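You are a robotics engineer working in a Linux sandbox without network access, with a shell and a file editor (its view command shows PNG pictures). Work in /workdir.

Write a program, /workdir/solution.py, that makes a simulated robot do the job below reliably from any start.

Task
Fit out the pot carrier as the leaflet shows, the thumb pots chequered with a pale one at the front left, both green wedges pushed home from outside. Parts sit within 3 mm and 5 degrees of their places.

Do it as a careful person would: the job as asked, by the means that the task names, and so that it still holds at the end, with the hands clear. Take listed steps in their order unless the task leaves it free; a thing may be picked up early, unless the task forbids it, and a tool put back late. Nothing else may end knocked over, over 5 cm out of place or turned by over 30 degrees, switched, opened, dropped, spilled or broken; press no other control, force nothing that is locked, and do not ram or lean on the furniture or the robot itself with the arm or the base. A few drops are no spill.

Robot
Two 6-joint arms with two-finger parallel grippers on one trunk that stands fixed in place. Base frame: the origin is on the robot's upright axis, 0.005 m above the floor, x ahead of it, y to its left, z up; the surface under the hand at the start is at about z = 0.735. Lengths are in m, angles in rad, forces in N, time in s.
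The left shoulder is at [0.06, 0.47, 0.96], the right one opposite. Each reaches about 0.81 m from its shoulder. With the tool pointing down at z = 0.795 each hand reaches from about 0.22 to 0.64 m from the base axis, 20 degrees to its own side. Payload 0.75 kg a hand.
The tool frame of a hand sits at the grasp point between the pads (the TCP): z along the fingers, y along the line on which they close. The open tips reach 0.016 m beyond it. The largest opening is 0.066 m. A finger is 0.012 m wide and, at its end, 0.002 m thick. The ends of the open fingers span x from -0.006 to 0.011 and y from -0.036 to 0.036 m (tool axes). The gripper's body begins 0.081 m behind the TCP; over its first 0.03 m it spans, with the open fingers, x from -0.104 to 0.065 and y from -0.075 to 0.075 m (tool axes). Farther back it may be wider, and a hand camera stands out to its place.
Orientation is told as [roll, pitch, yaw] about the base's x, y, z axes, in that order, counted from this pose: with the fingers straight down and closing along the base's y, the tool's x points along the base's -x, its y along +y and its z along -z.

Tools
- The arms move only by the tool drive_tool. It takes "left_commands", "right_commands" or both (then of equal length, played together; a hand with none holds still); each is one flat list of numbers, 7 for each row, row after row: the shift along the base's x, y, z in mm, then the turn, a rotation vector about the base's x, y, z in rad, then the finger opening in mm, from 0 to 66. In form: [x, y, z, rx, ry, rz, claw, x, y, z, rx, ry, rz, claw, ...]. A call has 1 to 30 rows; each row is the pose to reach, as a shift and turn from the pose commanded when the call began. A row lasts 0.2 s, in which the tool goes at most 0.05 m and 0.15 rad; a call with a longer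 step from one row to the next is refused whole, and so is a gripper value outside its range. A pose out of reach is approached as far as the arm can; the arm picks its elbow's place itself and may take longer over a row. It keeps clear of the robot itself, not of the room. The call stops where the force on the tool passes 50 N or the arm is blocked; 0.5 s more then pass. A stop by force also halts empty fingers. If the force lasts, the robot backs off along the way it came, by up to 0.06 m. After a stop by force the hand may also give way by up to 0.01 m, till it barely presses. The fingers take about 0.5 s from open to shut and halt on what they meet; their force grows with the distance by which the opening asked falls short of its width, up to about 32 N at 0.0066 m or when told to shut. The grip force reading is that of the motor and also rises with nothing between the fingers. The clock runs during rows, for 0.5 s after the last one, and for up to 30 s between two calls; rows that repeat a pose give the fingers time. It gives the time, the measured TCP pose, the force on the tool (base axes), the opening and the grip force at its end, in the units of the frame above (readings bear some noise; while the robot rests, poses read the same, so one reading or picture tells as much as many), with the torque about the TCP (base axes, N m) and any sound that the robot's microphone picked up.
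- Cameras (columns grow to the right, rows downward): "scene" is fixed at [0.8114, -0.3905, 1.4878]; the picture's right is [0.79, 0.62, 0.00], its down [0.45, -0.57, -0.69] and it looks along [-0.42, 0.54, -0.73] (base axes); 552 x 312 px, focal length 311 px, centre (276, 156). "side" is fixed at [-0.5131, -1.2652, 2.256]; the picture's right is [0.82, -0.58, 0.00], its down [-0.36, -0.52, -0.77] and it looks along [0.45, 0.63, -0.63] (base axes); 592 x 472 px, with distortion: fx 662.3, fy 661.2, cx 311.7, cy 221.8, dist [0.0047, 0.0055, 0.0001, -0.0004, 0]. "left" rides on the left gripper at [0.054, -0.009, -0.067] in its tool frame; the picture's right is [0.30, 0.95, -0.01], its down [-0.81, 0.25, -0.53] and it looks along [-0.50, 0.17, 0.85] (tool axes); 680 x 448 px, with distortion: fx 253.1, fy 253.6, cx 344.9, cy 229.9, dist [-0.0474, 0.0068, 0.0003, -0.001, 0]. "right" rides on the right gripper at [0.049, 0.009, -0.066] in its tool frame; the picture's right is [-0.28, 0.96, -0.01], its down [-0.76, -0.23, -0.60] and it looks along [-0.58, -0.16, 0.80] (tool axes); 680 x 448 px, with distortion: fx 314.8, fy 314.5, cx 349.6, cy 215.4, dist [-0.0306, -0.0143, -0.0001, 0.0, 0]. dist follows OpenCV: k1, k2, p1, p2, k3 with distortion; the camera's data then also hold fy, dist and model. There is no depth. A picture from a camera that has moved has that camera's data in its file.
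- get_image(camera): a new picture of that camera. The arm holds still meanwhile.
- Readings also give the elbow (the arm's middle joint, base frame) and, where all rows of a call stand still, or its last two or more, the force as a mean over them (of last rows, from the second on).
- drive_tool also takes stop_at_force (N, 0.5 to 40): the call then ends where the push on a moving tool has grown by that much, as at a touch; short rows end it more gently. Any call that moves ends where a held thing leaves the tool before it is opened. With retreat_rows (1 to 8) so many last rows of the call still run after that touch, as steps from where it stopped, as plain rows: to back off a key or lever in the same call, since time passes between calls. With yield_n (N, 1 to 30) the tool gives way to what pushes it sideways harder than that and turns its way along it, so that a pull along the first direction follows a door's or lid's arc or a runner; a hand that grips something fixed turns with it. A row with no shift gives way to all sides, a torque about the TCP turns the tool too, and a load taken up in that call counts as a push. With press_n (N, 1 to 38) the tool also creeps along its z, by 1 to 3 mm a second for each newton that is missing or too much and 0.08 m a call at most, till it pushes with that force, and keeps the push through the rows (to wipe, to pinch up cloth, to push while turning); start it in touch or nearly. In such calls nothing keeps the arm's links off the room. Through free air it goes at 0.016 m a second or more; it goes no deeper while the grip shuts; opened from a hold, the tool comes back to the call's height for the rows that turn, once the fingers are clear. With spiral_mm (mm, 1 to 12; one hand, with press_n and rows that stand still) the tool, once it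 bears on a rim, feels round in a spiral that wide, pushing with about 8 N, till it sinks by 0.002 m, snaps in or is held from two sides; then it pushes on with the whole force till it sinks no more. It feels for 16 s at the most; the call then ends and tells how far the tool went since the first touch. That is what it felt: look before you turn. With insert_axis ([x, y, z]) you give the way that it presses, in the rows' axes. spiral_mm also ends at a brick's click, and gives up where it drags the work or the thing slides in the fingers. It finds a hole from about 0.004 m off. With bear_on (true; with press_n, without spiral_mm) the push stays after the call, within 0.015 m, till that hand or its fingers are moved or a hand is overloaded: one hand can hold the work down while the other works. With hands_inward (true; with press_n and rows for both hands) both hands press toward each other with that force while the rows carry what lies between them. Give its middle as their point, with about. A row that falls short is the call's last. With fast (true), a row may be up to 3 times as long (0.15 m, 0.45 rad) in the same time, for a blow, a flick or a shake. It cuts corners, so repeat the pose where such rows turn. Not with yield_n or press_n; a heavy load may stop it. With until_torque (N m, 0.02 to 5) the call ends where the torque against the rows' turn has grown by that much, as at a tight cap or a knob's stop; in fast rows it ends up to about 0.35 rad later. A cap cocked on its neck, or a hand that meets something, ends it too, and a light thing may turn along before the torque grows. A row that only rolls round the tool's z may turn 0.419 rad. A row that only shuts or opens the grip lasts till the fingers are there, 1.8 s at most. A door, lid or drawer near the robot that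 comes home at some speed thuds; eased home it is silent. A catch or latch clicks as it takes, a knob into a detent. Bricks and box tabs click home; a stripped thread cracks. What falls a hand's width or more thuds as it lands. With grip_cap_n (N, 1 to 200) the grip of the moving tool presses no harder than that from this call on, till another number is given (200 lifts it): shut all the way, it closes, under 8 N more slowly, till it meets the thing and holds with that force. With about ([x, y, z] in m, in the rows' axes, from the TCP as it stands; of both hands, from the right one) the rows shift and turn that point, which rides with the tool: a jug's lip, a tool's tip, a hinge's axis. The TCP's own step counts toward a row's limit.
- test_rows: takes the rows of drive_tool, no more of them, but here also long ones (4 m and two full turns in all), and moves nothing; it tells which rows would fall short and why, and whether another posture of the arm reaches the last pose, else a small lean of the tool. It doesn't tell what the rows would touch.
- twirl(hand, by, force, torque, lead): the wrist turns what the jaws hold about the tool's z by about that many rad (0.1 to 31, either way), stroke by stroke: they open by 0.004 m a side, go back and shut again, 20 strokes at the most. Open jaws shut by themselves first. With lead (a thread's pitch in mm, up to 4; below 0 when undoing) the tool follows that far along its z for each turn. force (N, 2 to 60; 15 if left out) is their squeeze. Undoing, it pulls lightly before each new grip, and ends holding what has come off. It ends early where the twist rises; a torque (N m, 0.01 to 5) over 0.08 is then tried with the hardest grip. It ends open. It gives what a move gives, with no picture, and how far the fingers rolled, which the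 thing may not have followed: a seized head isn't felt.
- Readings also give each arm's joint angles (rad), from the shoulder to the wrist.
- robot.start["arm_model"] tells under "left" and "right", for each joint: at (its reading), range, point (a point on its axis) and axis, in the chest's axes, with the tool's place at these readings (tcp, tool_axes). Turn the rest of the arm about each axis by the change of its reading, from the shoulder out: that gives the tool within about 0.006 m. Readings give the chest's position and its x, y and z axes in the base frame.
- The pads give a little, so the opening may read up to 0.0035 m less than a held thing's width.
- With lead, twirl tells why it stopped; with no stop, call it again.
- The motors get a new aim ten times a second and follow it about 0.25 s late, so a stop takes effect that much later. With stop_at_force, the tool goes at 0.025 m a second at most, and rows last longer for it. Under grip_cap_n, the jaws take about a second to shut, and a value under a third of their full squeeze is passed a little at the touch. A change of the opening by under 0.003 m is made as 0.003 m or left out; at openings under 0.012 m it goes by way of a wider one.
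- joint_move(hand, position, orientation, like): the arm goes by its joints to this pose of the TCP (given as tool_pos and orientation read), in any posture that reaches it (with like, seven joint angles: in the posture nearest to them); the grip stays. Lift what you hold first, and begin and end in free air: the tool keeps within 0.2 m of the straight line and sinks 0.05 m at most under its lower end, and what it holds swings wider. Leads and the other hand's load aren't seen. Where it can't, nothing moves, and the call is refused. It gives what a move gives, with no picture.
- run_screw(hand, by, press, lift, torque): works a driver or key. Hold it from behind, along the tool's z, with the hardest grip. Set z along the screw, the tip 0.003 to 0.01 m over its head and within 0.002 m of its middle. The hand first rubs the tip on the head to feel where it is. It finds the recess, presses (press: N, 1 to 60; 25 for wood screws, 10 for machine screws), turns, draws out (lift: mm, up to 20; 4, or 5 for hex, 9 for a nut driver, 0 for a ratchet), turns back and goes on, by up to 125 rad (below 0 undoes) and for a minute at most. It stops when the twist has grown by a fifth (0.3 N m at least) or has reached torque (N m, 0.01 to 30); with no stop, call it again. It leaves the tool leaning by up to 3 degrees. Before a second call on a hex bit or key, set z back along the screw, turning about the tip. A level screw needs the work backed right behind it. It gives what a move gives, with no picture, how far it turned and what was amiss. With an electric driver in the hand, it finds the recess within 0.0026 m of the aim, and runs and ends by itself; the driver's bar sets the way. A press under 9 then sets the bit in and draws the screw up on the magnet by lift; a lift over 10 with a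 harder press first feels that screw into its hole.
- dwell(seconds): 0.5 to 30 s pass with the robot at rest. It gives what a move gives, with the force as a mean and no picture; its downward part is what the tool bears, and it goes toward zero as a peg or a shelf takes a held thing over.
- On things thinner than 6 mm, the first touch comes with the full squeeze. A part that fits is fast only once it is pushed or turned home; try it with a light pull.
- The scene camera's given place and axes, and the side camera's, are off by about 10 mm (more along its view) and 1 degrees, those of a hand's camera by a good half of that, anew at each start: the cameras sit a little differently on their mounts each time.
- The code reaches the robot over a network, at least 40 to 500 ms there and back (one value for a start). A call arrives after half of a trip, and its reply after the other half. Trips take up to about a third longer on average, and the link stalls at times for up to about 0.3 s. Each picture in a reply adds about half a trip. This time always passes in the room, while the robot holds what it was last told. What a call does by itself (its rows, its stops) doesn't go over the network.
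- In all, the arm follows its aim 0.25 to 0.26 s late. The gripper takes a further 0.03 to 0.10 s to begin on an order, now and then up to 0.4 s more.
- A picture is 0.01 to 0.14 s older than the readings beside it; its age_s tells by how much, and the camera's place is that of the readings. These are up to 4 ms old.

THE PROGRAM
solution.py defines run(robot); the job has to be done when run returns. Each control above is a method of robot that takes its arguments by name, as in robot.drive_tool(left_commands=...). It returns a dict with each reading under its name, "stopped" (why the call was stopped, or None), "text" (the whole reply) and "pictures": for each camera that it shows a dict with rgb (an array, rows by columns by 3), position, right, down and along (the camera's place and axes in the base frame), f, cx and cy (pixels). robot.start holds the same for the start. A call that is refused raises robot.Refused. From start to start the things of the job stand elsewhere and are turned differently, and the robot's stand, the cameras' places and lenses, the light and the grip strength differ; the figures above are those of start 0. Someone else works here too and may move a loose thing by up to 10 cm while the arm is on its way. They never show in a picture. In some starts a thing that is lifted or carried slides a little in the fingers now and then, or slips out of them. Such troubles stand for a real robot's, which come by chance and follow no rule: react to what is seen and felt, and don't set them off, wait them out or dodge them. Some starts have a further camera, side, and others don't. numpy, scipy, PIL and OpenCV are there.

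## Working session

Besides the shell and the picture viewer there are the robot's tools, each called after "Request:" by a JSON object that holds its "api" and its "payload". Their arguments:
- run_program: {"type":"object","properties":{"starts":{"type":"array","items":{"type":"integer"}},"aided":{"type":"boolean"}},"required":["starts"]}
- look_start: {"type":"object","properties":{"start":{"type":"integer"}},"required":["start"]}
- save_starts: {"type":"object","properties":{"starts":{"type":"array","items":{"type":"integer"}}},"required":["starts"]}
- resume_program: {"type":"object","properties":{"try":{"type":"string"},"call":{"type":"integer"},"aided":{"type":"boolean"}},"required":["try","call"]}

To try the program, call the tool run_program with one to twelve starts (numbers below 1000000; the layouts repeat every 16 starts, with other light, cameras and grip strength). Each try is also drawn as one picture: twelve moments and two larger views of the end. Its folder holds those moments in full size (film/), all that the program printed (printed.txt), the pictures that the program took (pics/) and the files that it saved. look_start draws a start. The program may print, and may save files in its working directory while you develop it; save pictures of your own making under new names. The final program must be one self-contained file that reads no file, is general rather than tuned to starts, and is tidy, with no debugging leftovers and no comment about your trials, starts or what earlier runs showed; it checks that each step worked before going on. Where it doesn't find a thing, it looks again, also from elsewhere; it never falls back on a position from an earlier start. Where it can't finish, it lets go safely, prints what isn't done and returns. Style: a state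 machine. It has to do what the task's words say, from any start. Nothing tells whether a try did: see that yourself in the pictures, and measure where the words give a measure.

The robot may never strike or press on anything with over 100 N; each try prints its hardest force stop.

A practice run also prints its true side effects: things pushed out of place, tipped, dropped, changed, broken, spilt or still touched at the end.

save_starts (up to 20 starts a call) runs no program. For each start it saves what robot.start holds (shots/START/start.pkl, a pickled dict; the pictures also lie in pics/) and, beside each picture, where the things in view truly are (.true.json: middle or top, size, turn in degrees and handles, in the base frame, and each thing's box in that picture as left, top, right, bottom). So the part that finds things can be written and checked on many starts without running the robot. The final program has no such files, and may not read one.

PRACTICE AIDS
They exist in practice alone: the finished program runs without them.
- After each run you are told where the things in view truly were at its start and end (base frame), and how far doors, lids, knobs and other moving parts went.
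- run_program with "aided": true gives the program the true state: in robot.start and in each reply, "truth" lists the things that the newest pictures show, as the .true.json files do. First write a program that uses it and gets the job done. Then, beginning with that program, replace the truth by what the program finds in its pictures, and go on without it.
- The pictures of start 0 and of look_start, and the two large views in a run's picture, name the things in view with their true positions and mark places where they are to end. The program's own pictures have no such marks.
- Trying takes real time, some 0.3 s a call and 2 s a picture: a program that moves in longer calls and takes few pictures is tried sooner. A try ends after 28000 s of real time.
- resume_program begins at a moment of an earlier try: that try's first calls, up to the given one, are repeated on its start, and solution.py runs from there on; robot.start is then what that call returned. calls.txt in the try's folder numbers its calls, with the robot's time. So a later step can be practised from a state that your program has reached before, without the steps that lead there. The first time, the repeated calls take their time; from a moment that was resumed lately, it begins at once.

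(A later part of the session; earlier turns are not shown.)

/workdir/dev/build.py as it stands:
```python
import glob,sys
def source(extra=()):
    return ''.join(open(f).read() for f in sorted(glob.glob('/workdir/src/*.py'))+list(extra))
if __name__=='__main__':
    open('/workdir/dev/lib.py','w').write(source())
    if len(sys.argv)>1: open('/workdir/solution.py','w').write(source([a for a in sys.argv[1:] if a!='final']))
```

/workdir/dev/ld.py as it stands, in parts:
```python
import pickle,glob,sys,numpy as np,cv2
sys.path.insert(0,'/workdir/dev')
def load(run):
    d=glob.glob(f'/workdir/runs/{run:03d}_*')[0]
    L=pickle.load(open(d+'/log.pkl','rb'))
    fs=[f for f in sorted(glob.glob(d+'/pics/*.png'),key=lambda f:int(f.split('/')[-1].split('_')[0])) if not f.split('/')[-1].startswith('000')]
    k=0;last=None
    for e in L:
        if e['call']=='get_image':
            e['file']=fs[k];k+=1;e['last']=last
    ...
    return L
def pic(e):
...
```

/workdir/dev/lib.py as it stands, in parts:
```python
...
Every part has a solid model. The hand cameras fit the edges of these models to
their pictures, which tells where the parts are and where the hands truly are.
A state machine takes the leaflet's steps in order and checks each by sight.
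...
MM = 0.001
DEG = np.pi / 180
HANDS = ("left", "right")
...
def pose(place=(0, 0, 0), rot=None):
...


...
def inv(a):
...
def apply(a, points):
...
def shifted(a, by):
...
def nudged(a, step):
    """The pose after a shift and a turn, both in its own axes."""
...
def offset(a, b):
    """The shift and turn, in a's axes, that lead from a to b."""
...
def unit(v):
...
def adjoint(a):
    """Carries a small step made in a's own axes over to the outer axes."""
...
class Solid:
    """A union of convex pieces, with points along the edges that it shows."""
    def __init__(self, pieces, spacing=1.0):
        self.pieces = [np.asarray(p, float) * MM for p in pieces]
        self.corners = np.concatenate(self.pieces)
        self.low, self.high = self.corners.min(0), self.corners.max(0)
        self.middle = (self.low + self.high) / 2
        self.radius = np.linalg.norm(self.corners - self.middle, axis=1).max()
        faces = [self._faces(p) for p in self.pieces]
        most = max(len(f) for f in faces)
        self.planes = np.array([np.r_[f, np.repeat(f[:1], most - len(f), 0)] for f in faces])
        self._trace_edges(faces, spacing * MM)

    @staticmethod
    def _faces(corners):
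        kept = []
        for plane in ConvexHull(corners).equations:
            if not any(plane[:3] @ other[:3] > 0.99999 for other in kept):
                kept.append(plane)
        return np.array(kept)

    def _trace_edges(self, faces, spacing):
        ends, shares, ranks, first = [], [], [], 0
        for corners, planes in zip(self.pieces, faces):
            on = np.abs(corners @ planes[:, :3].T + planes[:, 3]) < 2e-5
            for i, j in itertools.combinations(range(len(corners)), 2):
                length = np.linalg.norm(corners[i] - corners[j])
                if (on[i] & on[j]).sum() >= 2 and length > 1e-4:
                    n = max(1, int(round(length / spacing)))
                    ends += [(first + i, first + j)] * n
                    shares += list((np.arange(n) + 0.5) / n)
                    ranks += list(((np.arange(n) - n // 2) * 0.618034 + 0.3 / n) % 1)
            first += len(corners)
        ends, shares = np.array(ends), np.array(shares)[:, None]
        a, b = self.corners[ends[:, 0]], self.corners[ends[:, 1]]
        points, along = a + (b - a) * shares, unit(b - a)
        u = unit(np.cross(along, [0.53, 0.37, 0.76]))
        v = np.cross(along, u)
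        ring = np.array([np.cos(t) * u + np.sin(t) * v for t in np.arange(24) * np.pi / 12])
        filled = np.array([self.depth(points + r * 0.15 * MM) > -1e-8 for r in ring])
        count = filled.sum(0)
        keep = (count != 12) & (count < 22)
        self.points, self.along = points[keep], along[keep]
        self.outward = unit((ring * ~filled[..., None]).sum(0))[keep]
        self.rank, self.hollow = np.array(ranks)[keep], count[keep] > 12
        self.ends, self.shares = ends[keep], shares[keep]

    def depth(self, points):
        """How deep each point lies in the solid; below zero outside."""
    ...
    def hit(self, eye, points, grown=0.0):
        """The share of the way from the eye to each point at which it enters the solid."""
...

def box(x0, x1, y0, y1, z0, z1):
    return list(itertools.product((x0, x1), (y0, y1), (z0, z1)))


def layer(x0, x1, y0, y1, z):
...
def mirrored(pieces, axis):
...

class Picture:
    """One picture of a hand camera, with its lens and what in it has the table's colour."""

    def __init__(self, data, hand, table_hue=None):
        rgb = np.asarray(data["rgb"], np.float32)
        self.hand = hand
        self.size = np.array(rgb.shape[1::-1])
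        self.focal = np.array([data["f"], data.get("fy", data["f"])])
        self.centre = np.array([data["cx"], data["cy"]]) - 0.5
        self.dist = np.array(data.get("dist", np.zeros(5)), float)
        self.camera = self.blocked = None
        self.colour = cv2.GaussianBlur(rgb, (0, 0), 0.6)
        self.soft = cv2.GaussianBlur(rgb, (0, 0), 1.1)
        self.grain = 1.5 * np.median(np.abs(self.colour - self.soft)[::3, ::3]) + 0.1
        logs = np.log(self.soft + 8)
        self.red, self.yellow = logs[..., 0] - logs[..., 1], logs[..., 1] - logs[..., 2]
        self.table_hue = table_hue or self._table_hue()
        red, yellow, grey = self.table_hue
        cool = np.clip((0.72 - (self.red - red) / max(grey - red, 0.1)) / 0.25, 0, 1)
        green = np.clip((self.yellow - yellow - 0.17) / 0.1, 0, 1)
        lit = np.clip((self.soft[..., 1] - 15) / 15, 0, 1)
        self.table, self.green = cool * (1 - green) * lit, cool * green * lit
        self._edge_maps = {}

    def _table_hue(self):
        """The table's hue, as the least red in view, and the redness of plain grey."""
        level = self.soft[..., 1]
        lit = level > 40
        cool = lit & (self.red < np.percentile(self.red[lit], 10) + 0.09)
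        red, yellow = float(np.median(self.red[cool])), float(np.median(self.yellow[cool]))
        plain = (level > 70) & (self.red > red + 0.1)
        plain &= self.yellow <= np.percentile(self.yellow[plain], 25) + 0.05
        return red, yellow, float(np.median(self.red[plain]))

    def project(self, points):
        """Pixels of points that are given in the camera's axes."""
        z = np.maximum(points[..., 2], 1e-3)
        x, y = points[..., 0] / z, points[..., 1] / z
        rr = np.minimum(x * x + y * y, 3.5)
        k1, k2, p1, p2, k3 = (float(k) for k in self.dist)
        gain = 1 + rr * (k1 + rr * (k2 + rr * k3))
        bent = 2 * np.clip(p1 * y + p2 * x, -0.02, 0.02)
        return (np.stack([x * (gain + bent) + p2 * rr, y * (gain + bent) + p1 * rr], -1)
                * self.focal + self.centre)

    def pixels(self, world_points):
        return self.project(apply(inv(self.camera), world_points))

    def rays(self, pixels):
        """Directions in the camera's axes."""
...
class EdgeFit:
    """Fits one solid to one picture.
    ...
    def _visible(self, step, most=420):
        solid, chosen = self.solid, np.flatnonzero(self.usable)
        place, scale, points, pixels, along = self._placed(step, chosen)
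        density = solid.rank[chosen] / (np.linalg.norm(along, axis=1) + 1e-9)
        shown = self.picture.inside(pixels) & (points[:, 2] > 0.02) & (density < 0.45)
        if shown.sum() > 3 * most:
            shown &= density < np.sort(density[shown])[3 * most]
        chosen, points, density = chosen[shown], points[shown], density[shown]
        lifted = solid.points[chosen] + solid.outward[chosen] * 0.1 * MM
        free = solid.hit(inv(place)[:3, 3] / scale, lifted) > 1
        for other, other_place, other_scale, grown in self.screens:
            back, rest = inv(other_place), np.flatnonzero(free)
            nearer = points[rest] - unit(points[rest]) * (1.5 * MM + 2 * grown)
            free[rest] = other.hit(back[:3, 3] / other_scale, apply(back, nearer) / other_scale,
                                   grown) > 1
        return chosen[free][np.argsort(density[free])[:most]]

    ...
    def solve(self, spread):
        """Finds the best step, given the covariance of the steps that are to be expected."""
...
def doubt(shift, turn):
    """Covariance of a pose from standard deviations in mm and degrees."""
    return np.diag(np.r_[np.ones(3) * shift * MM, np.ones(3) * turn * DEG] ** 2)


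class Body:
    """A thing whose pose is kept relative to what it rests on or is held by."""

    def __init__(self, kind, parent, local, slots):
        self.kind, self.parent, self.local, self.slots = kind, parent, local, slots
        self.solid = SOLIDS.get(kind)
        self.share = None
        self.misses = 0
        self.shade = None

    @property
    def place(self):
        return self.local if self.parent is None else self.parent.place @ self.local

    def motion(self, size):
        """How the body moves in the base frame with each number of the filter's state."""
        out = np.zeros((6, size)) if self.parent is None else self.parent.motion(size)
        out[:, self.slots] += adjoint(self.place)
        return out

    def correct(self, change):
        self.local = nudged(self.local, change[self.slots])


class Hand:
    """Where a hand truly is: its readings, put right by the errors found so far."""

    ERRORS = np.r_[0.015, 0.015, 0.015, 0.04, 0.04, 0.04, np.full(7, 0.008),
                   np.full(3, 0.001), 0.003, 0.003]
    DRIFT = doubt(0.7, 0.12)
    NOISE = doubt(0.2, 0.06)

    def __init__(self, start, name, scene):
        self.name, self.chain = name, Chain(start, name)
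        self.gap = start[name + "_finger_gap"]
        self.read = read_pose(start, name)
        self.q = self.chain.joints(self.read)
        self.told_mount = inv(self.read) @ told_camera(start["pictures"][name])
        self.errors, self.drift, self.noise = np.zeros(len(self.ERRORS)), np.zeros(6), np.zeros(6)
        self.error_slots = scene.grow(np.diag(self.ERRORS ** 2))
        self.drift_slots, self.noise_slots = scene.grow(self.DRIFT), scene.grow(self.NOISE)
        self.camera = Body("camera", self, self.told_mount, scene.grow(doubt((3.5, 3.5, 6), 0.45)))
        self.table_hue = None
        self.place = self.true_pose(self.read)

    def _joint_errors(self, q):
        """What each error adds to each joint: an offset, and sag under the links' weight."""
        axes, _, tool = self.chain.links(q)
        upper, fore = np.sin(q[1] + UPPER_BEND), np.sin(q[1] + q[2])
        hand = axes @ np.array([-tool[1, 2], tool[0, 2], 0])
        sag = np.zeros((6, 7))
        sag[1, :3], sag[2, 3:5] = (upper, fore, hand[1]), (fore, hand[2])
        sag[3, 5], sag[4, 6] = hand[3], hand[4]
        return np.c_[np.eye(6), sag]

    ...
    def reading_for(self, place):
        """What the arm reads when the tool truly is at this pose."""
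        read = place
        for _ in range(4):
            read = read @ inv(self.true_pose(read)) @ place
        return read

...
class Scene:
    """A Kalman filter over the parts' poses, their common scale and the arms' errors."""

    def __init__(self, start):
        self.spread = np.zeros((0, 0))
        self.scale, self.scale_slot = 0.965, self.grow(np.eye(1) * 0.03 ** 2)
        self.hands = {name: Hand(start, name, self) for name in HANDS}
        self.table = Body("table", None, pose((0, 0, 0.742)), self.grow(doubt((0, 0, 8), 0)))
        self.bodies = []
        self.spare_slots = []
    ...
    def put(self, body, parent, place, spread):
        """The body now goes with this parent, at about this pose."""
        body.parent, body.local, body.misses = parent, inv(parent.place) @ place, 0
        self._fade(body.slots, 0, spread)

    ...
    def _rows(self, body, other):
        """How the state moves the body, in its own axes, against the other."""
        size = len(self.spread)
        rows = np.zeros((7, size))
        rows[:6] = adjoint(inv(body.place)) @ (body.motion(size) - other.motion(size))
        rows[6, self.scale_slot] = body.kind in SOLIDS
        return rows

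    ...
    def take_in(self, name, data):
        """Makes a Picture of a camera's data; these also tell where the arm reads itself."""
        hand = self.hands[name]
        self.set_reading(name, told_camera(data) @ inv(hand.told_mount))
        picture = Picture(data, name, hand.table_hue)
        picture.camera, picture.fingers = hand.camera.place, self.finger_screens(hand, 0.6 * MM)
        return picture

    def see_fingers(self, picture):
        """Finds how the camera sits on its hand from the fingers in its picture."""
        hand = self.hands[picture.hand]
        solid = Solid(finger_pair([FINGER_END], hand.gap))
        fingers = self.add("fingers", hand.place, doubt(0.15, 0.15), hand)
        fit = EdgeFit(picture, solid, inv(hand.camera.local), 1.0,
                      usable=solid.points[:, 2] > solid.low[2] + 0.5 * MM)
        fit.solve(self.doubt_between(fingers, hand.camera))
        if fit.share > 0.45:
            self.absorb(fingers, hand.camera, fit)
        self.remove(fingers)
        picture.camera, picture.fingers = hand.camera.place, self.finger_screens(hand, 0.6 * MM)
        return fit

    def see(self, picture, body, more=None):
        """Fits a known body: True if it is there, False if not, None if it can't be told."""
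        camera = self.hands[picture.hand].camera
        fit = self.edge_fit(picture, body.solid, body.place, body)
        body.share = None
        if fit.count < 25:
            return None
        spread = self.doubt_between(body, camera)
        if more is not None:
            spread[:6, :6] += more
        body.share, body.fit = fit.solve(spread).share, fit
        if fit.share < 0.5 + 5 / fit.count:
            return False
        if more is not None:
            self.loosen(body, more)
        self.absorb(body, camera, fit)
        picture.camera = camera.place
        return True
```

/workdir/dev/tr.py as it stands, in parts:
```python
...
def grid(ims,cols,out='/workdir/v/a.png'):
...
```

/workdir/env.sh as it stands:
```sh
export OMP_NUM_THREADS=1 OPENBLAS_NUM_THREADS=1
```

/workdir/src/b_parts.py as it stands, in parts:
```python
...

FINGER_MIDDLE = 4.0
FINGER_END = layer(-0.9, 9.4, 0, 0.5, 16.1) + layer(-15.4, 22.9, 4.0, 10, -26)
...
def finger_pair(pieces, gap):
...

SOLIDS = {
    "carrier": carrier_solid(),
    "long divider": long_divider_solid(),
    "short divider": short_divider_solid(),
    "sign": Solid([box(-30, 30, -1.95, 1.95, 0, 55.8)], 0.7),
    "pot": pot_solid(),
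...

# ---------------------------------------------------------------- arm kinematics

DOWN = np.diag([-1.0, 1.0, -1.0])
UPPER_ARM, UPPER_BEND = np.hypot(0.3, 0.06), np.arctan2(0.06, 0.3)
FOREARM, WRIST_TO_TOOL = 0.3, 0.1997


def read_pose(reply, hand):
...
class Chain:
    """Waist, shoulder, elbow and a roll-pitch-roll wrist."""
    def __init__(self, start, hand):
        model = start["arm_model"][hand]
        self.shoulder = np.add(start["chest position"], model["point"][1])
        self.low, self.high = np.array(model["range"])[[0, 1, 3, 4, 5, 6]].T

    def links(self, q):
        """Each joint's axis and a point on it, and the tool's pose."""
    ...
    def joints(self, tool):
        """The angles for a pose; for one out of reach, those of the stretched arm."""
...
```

View /workdir/v/a.png

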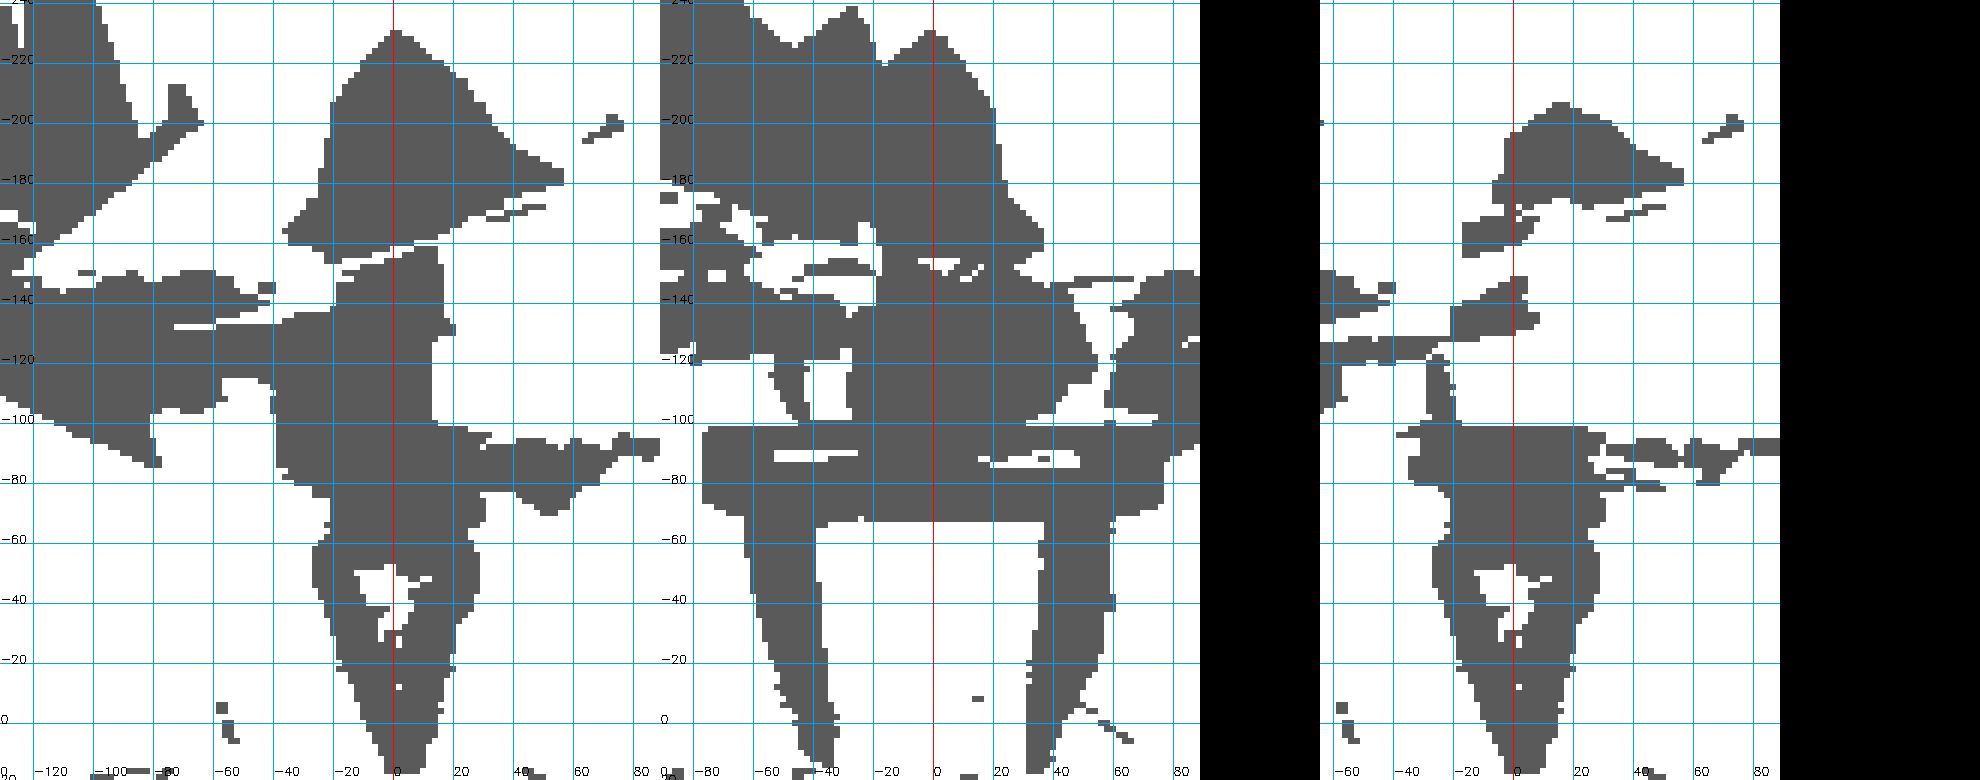

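```bash
cd /workdir && . env.sh && cat > dev/t_grip2.py <<'E'
from tr import *
V=pickle.load(open('dev/gripviews.pkl','rb'))
F=[layer(-1.5,9.4,0,2.5,16.1)+layer(-8,15,1.5,8,0)+layer(-16,23,4,19,-26)+layer(-26,30,5,26,-48)+layer(-26,30,5,26,-67)]
def model(g):
    return Solid(finger_pair(F,g)+[box(-35,30,-75,75,-100,-67),box(-40,20,-28,28,-200,-100),box(-104,-40,-23,23,-148,-96),box(30,66,-19,1,-90,-62)])
ims=[]
for i in map(int,sys.argv[1:]):
    d,cam,T,g=V[i];p=Picture(d,'right');p.camera=cam
    im=cv2.resize(((p.colour/255)**.45*255).astype(np.uint8),None,fx=2,fy=2,interpolation=cv2.INTER_CUBIC);S=model(g)
    vis=S.hit(apply(inv(T),cam[:3,3]),S.points+S.outward*1e-4)>1
    for u in p.pixels(apply(T,S.points[vis])): cv2.circle(im,tuple(int(round(x)) for x in u*2+.5),0,(0,255,0))
    c=(p.pixels(apply(T,[0,0,-.03]))*2).astype(int);im=np.pad(im,((400,400),(400,400),(0,0)))[c[1]+400-200:c[1]+400+200,c[0]+140:c[0]+660];ims.append(im[::-1,::-1])
grid(ims,3)
E
python3 dev/t_grip2.py 3 4 5 6 8 0
```

```text
(no output)
```

View /workdir/v/a.png

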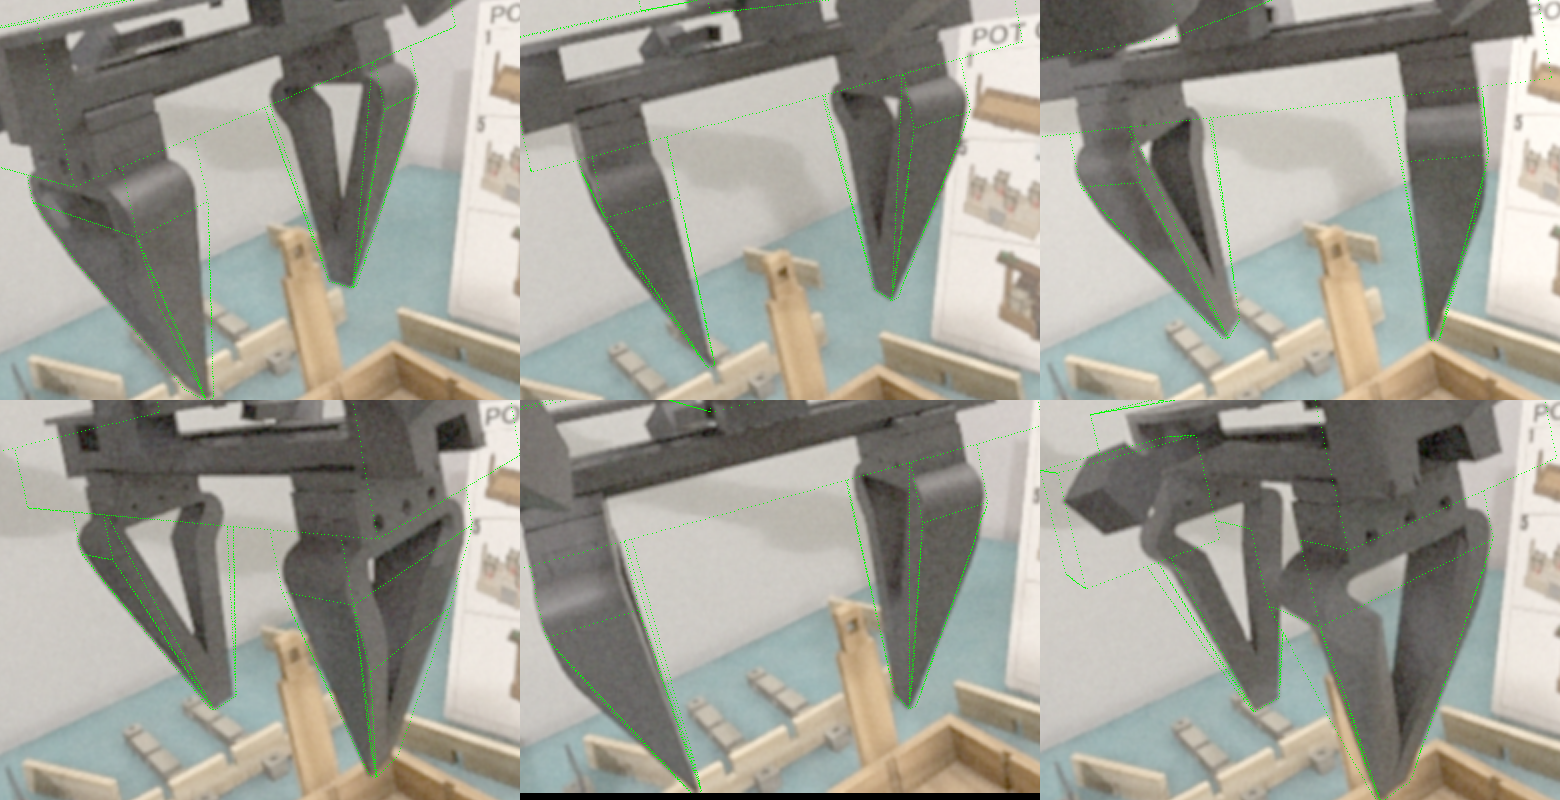

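```bash
cd /workdir && . env.sh && python3 - <<'E'
import sys;sys.path.insert(0,'dev')
import ld
S=set()
for r in (2,3,4):
    for e in ld.load(r):
        if 'time' in e:
            t=e['text'][:e['text'].find('time:')]+' || '+' '.join(l for l in e['text'].split('\n')[1:] if not l.startswith(('left_','right_','chest','time','left joints','right joints')))
            if t not in S: S.add(t);print(r,e['stopped'],t[:400])
E
```

```text
Traceback (most recent call last):
  File "<stdin>", line 5, in <module>
  File "/workdir/dev/ld.py", line 9, in load
    if e['call']=='get_image':
       ~^^^^^^^^
KeyError: 'call'
```

```bash
cd /workdir && . env.sh && python3 - <<'E'
import pickle
S=set()
for r in (2,3,4):
    for e in pickle.load(open(f'runs/00{r}_start0/log.pkl','rb')):
        if 'time' in e:
            t=e['text'][:e['text'].find('time:')]+' || '+' '.join(l for l in e['text'].split('\n')[1:] if not l.startswith(('left_','right_','chest','time','left joints','right joints')))
            if t not in S: S.add(t);print(r,e['stopped'],t[:400])
E
```

```text
3 None  || 
4 stopped in row 8 (left hand): the arm was blocked (hand on the other arm); the commanded pose is now the measured one  || stops so far: 1 stopped in row 8 (left hand): the arm was blocked (hand on the other arm); the commanded pose is now the measured one
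4 None  || stops so far: 1
```

```bash
cd /workdir && . env.sh && python3 - <<'E'
s=open('src/a_geom.py').read()
s=s.replace('''        self._trace_edges(faces, spacing * MM)
''','''        self._trace_edges(faces, spacing * MM)
        self.outline = np.r_[np.unique(self.corners, axis=0),
                             self.points[(self.rank < spacing / 4) & ~self.hollow]]
''').replace('''        self.ends, self.shares = ends[keep], shares[keep]
''','')
s=s.replace('''def box(x0''','''class Shape:
    """A solid at a pose and a scale."""

    def __init__(self, solid, place, scale=1.0):
        self.solid, self.place, self.scale, self.back = solid, place, scale, inv(place)
        self.middle, self.radius = apply(place, solid.middle * scale), solid.radius * scale

    def own(self, points):
        return apply(self.back, points) / self.scale

    def outline(self):
        return apply(self.place, self.solid.outline * self.scale)

    def corners(self):
        return apply(self.place, self.solid.corners * self.scale)

    def hides(self, eye, points, grown=0.0):
        return self.solid.hit(self.own(eye), self.own(points), grown) < 1


def clearance(shapes, others, most):
    """The least distance between two groups of shapes, if that is under the given most."""
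    for a, b in itertools.product(shapes, others):
        apart = a.middle - b.middle
        if apart @ apart > (a.radius + b.radius + most) ** 2:
            continue
        for one, other in ((a, b), (b, a)):
            low, high = other.solid.low - max(most, 0), other.solid.high + max(most, 0)
            middle = other.own(one.middle)
            if (np.maximum(low - middle, middle - high) > one.radius / other.scale).any():
                break
            points = other.own(one.outline())
            points = points[((points > low) & (points < high)).all(1)]
            if len(points):
                most = min(most, -other.solid.depth(points).max() * other.scale)
    return most


def box(x0''')
open('src/a_geom.py','w').write(s)

s=open('src/b_parts.py').read()
a=s.index('FINGER_MIDDLE =');b=s.index('SOLIDS = {')
s=s[:a]+s[b:]
s=s.replace('''# ---------------------------------------------------------------- arm kinematics
''','''# ---------------------------------------------------------------- drawings of the hand (mm)

TIP, TIP_MIDDLE = 16.1, 4.0
FINGER_END = layer(-0.9, 9.4, 0, 0.5, TIP) + layer(-15.4, 22.9, 4.0, 10, -26)
FINGER = (layer(-1.2, 9.4, 0, 2.5, TIP) + layer(-16, 23, 4, 19, -26) + layer(-25, 31, 6, 26, -48)
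          + layer(-25, 31, 6, 26, -80))
FINGERS = {side: Solid([np.array(FINGER) * (1, side, 1)], 4) for side in (1, -1)}
PALM = Solid([box(-35, 30, -75, 75, -102, -79), box(-40, 30, -32, 32, -225, -102),
              box(-106, -40, -24, 24, -150, -95), box(30, 68, -30, 30, -90, -58)], 12)
LINK = Solid([box(-40, 40, -50, 50, -40, 330)], 20)


def finger_ends(gap):
    return Solid(mirrored([np.array(FINGER_END) + (0, gap / MM / 2, 0)], 1))


def finger_shapes(tool, gap):
    return [Shape(solid, shifted(tool, tool[:3, 1] * side * gap / 2))
            for side, solid in FINGERS.items()]


# ---------------------------------------------------------------- arm kinematics
''')
s+='''
    def stretch(self, tool):
        """How far the wrist is from the shoulder."""
        return np.linalg.norm(tool[..., :3, 3] - tool[..., :3, 2] * WRIST_TO_TOOL - self.shoulder,
                              axis=-1)

    def drawn_in(self, tool, most=FULL_STRETCH):
        wrist = tool[:3, 3] - tool[:3, 2] * WRIST_TO_TOOL - self.shoulder
        return shifted(tool, -unit(wrist) * max(0, np.linalg.norm(wrist) - most))

    def strain(self, tool):
        """Zero for an easy pose, more for an awkward one, infinite for one out of reach."""
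        stretch = self.stretch(tool)
        if not 0.19 < stretch < FULL_STRETCH - 0.004:
            return np.inf
        q = self.joints(tool)
        if ((q < self.low + 0.08) | (q > self.high - 0.08)).any() or q[4] < 0.25 or abs(q[3]) > 2:
            return np.inf
        return ((max(0, stretch - 0.55) / 0.04) ** 2 + (max(0, 0.7 - q[4]) / 0.35) ** 2
                + (max(0, abs(q[5]) - 1.7) / 1.2) ** 2 + (max(0, q[4] - 1.8) / 0.3) ** 2)

    def shapes(self, tool, gap):
        """The fingers, the palm and the forearm."""
        axes, points, _ = self.links(self.joints(tool))
        forearm = np.array([np.cross(axes[2], axes[3]), axes[2], axes[3]]).T
        return finger_shapes(tool, gap) + [Shape(PALM, tool), Shape(LINK, pose(points[2], forearm))]
'''
s=s.replace("FOREARM, WRIST_TO_TOOL = 0.3, 0.1997\n","FOREARM, WRIST_TO_TOOL, FULL_STRETCH = 0.3, 0.1997, 0.601\n")
open('src/b_parts.py','w').write(s)

s=open('src/c_vision.py').read()
a=s.index("        for other, other_place, other_scale, grown in self.screens:");b=s.index("        return chosen[free][np.argsort")
s=s[:a]+'''        for shape, grown in self.screens:
            nearer = points[free] - unit(points[free]) * (1.5 * MM + 2 * grown)
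            free[free] = ~shape.hides(np.zeros(3), nearer, grown)
'''+s[b:]
open('src/c_vision.py','w').write(s)
E
cat > src/d_world.py <<'E'


# ---------------------------------------------------------------- what is known of the scene

def doubt(shift, turn):
    """Covariance of a pose from standard deviations in mm and degrees."""
    return np.diag(np.r_[np.ones(3) * shift * MM, np.ones(3) * turn * DEG] ** 2)


def in_own_axes(spread, place):
    """A covariance that is given along the outer axes, told in a pose's own."""
    turn = adjoint(pose(rot=place[:3, :3].T))
    return turn @ spread @ turn.T


class Body:
    """A thing whose pose is kept relative to what it rests on or is held by."""

    def __init__(self, kind, parent, local, slots):
        self.kind, self.parent, self.local, self.slots = kind, parent, local, slots
        self.sightings = self.misses = 0
        self.shades = []

    @property
    def solid(self):
        return SOLIDS[self.kind]

    @property
    def place(self):
        return self.local if self.parent is None else self.parent.place @ self.local

    def motion(self, size):
        """How the body moves in the base frame with each number of the filter's state."""
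        out = np.zeros((6, size)) if self.parent is None else self.parent.motion(size)
        out[:, self.slots] += adjoint(self.place)
        return out

    def correct(self, change):
        self.local = nudged(self.local, change[self.slots])


def told_camera(data):
    u, _, vt = np.linalg.svd(np.array([data["right"], data["down"], data["along"]]).T)
    return pose(data["position"], u @ vt)


class Hand:
    """Where a hand truly is: its readings, put right by the errors found so far."""

    ERRORS = np.r_[0.015, 0.015, 0.015, 0.04, 0.04, 0.04, np.full(7, 0.008),
                   np.full(3, 0.001), 0.003, 0.003]
    DRIFT = doubt(0.7, 0.12)
    NOISE = doubt(0.2, 0.06)

    def __init__(self, start, name, scene):
        self.name, self.chain = name, Chain(start, name)
        self.gap = start[name + "_finger_gap"]
        self.read = read_pose(start, name)
        self.q = self.chain.joints(self.read)
        self.told_mount = inv(self.read) @ told_camera(start["pictures"][name])
        self.lens = Lens(start["pictures"][name])
        self.errors, self.drift, self.noise = np.zeros(len(self.ERRORS)), np.zeros(6), np.zeros(6)
        self.error_slots = scene.grow(np.diag(self.ERRORS ** 2))
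        self.drift_slots, self.noise_slots = scene.grow(self.DRIFT), scene.grow(self.NOISE)
        self.camera = Body("camera", self, self.told_mount, scene.grow(doubt((3.5, 3.5, 6), 0.45)))
        self.table_hue = None
        self.place = self.true_pose(self.read)

    def _joint_errors(self, q):
        """What each error adds to each joint: an offset, and sag under the links' weight."""
        axes, _, tool = self.chain.links(q)
        upper, fore = np.sin(q[1] + UPPER_BEND), np.sin(q[1] + q[2])
        hand = axes @ np.array([-tool[1, 2], tool[0, 2], 0])
        sag = np.zeros((6, 7))
        sag[1, :3], sag[2, 3:5] = (upper, fore, hand[1]), (fore, hand[2])
        sag[3, 5], sag[4, 6] = hand[3], hand[4]
        return np.c_[np.eye(6), sag]

    def true_pose(self, read):
        q, foot = self.chain.joints(read), pose(self.chain.shoulder)
        bent = self.chain.tool(q + self._joint_errors(q) @ self.errors[:13])
        tool = bent @ inv(self.chain.tool(q)) @ read
        return nudged(nudged(foot, np.r_[self.errors[13:], 0]) @ inv(foot) @ tool,
                      self.drift + self.noise)

    def reading_for(self, place):
        """What the arm reads when the tool truly is at this pose."""
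        read = place
        for _ in range(4):
            read = read @ inv(self.true_pose(read)) @ place
        return read

    def motion(self, size):
        axes, points, _ = self.chain.links(self.q)
        screws = np.c_[np.cross(points, axes), axes].T
        out = np.zeros((6, size))
        out[:, self.error_slots] = np.c_[screws @ self._joint_errors(self.q),
                                         adjoint(pose(self.chain.shoulder))[:, :5]]
        out[:, self.drift_slots] = out[:, self.noise_slots] = adjoint(self.place)
        return out

    def correct(self, change):
        self.errors = self.errors + change[self.error_slots]
        self.drift = self.drift + change[self.drift_slots]
        self.noise = self.noise + change[self.noise_slots]
        self.camera.correct(change)
        self.place = self.true_pose(self.read)

    def shapes(self):
        return self.chain.shapes(self.place, self.gap)


MODEL_DOUBT = np.diag(np.r_[np.full(3, 0.1 * MM), np.full(3, 0.04 * DEG), 0.001] ** 2)


class Scene:
    """A Kalman filter over the parts' poses, their common scale and the arms' errors."""

    def __init__(self, start):
        self.spread = np.zeros((0, 0))
        self.scale, self.scale_slot = 0.965, self.grow(np.eye(1) * 0.03 ** 2)
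        self.hands = {name: Hand(start, name, self) for name in HANDS}
        self.table = Body("table", None, pose((0, 0, 0.74)), self.grow(doubt((0, 0, 8), 0)))
        self.bodies = []
        self.spare_slots = []

    @property
    def table_z(self):
        return self.table.local[2, 3]

    def grow(self, spread):
        old, more = len(self.spread), len(spread)
        self.spread = np.pad(self.spread, (0, more))
        self.spread[old:, old:] = spread
        return slice(old, old + more)

    def _fade(self, slots, keep, fresh):
        self.spread[slots] *= keep
        self.spread[:, slots] *= keep
        self.spread[slots, slots] += (1 - keep ** 2) * fresh

    def of_kind(self, kind):
        return [b for b in self.bodies if b.kind == kind]

    def held_by(self, hand):
        return next((b for b in self.bodies if b.parent is hand), None)

    def other_hand(self, hand):
        return next(h for h in self.hands.values() if h is not hand)

    def shape(self, body, place=None):
        return Shape(body.solid, body.place if place is None else place, self.scale)

    def shapes(self, but=()):
        return [self.shape(b) for b in self.bodies if b not in but]

    def add(self, kind, place, spread, parent=None):
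        slots = self.spare_slots.pop() if self.spare_slots else self.grow(spread)
        self.bodies.append(Body(kind, None, place, slots))
        self.put(self.bodies[-1], parent or self.table, place, spread)
        return self.bodies[-1]

    def remove(self, body):
        if body in self.bodies:
            self.bodies.remove(body)
            self.spare_slots.append(body.slots)

    def put(self, body, parent, place, spread):
        """The body now goes with this parent, at about this pose."""
        body.parent, body.local, body.misses = parent, inv(parent.place) @ place, 0
        self._fade(body.slots, 0, spread)

    def loosen(self, body, spread):
        self.spread[body.slots, body.slots] += spread

    def set_reading(self, hand, read):
        way = offset(hand.read, read)
        gone = np.linalg.norm(way[:3]) / 0.4 + np.linalg.norm(way[3:]) / 1.5
        slow, quick = np.exp(-gone), np.exp(-20 * gone)
        self._fade(hand.drift_slots, slow, hand.DRIFT)
        self._fade(hand.noise_slots, quick, hand.NOISE)
        hand.drift, hand.noise = hand.drift * slow, hand.noise * quick
        hand.read, hand.q = read, hand.chain.joints(read)
        hand.place = hand.true_pose(read)

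    def _rows(self, body, other):
        """How the state moves the body, in its own axes, against the other."""
        size = len(self.spread)
        rows = np.zeros((7, size))
        rows[:6] = adjoint(inv(body.place)) @ (body.motion(size) - other.motion(size))
        rows[6, self.scale_slot] = body.kind in SOLIDS
        return rows

    def doubt_between(self, body, other):
        rows = self._rows(body, other)
        return rows @ self.spread @ rows.T

    def absorb(self, body, camera, fit):
        rows = self._rows(body, camera)
        shared = self.spread @ rows.T
        gain = shared @ np.linalg.inv(np.eye(7) + fit.information @ (rows @ shared + MODEL_DOUBT))
        change = gain @ fit.pull
        self.spread -= gain @ fit.information @ shared.T
        self.spread = (self.spread + self.spread.T) / 2
        self.scale += change[self.scale_slot][0]
        for thing in [self.table, *self.hands.values(), *self.bodies]:
            thing.correct(change)

    def take_in(self, hand, data):
        """Makes a Picture of a camera's data; these also tell where the arm reads itself."""
        self.set_reading(hand, told_camera(data) @ inv(hand.told_mount))
        picture = Picture(data, hand.table_hue)
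        picture.hand, picture.read, picture.gap = hand, hand.read, hand.gap
        picture.camera, picture.other_arm = hand.camera.place, self.other_hand(hand).shapes()
        return picture

    def screens(self, picture, but=()):
        """What may hide things in a picture, in the camera's axes, each with a margin."""
        back = inv(picture.camera)
        fingers = finger_shapes(inv(picture.hand.camera.local), picture.gap)
        arm = zip(picture.other_arm, (1.5 * MM, 1.5 * MM, 4 * MM, 10 * MM))
        return ([(finger, 0.6 * MM) for finger in fingers]
                + [(Shape(s.solid, back @ s.place), margin) for s, margin in arm]
                + [(self.shape(b, back @ b.place), 0.0) for b in self.bodies if b not in but])

    def edge_fit(self, picture, kind, place, but=()):
        return EdgeFit(picture, SOLIDS[kind], inv(picture.camera) @ place, self.scale,
                       self.screens(picture, but))

    def see_fingers(self, picture):
        """Finds how the camera sits on its hand from the fingers in its picture."""
        hand = picture.hand
        solid = finger_ends(hand.gap)
        fingers = self.add("fingers", hand.place, doubt(0.15, 0.15), hand)
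        fit = EdgeFit(picture, solid, inv(hand.camera.local), 1.0,
                      usable=solid.points[:, 2] > solid.low[2] + 0.5 * MM)
        fit.solve(self.doubt_between(fingers, hand.camera))
        if fit.share > 0.45:
            self.absorb(fingers, hand.camera, fit)
        self.remove(fingers)
        picture.camera = hand.camera.place
        return fit

    def see(self, picture, body, more=None):
        """Fits a known body: True if it is there, False if not, None if it can't be told."""
        camera = picture.hand.camera
        fit = body.fit = self.edge_fit(picture, body.kind, body.place, [body])
        if fit.count < 25:
            return None
        spread = self.doubt_between(body, camera)
        if more is not None:
            spread[:6, :6] += more
        if fit.solve(spread).share < 0.5 + 5 / fit.count:
            return False
        if more is not None:
            self.loosen(body, more)
        self.absorb(body, camera, fit)
        picture.camera = camera.place
        return True
E
python3 - <<'E'
s=open('/workdir/src/c_vision.py').read()
a=s.index('class Picture:');b=s.index('    def _table_hue');c=s.index('    def project(');d=s.index('    @staticmethod\n    def sample')
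lens='''class Lens:
    def __init__(self, data):
        self.size = np.array(np.shape(data["rgb"])[1::-1])
        self.focal = np.array([data["f"], data.get("fy", data["f"])])
        self.centre = np.array([data["cx"], data["cy"]]) - 0.5
        self.dist = np.array(data.get("dist", np.zeros(5)), float)

'''+s[c:d].replace('''    def pixels(self, world_points):
        return self.project(apply(inv(self.camera), world_points))

''','')
pic='''
class Picture(Lens):
    """One picture of a hand camera, and what in it has the table's colour."""

    def __init__(self, data, table_hue=None):
        super().__init__(data)
        rgb = np.asarray(data["rgb"], np.float32)
        self.hand = self.read = self.gap = self.camera = self.other_arm = None
'''+s[s.index('        self.colour = cv2'):b]
s=s[:a]+lens+pic+s[b:c]+'''    def pixels(self, world_points):
        return self.project(apply(inv(self.camera), world_points))

'''+s[d:]
open('/workdir/src/c_vision.py','w').write(s)
E
python3 dev/build.py; python3 -c "
import sys,time;sys.path.insert(0,'dev');t=time.time()
from lib import *
print(time.time()-t,{k:len(v.outline) for k,v in SOLIDS.items()},len(PALM.outline),len(FINGERS[1].outline),len(LINK.outline))"
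```

```text
0.9797887802124023 {'carrier': 1457, 'long divider': 402, 'short divider': 214, 'sign': 136, 'pot': 376, 'handle': 512, 'wedge': 96} 241 284 116
```

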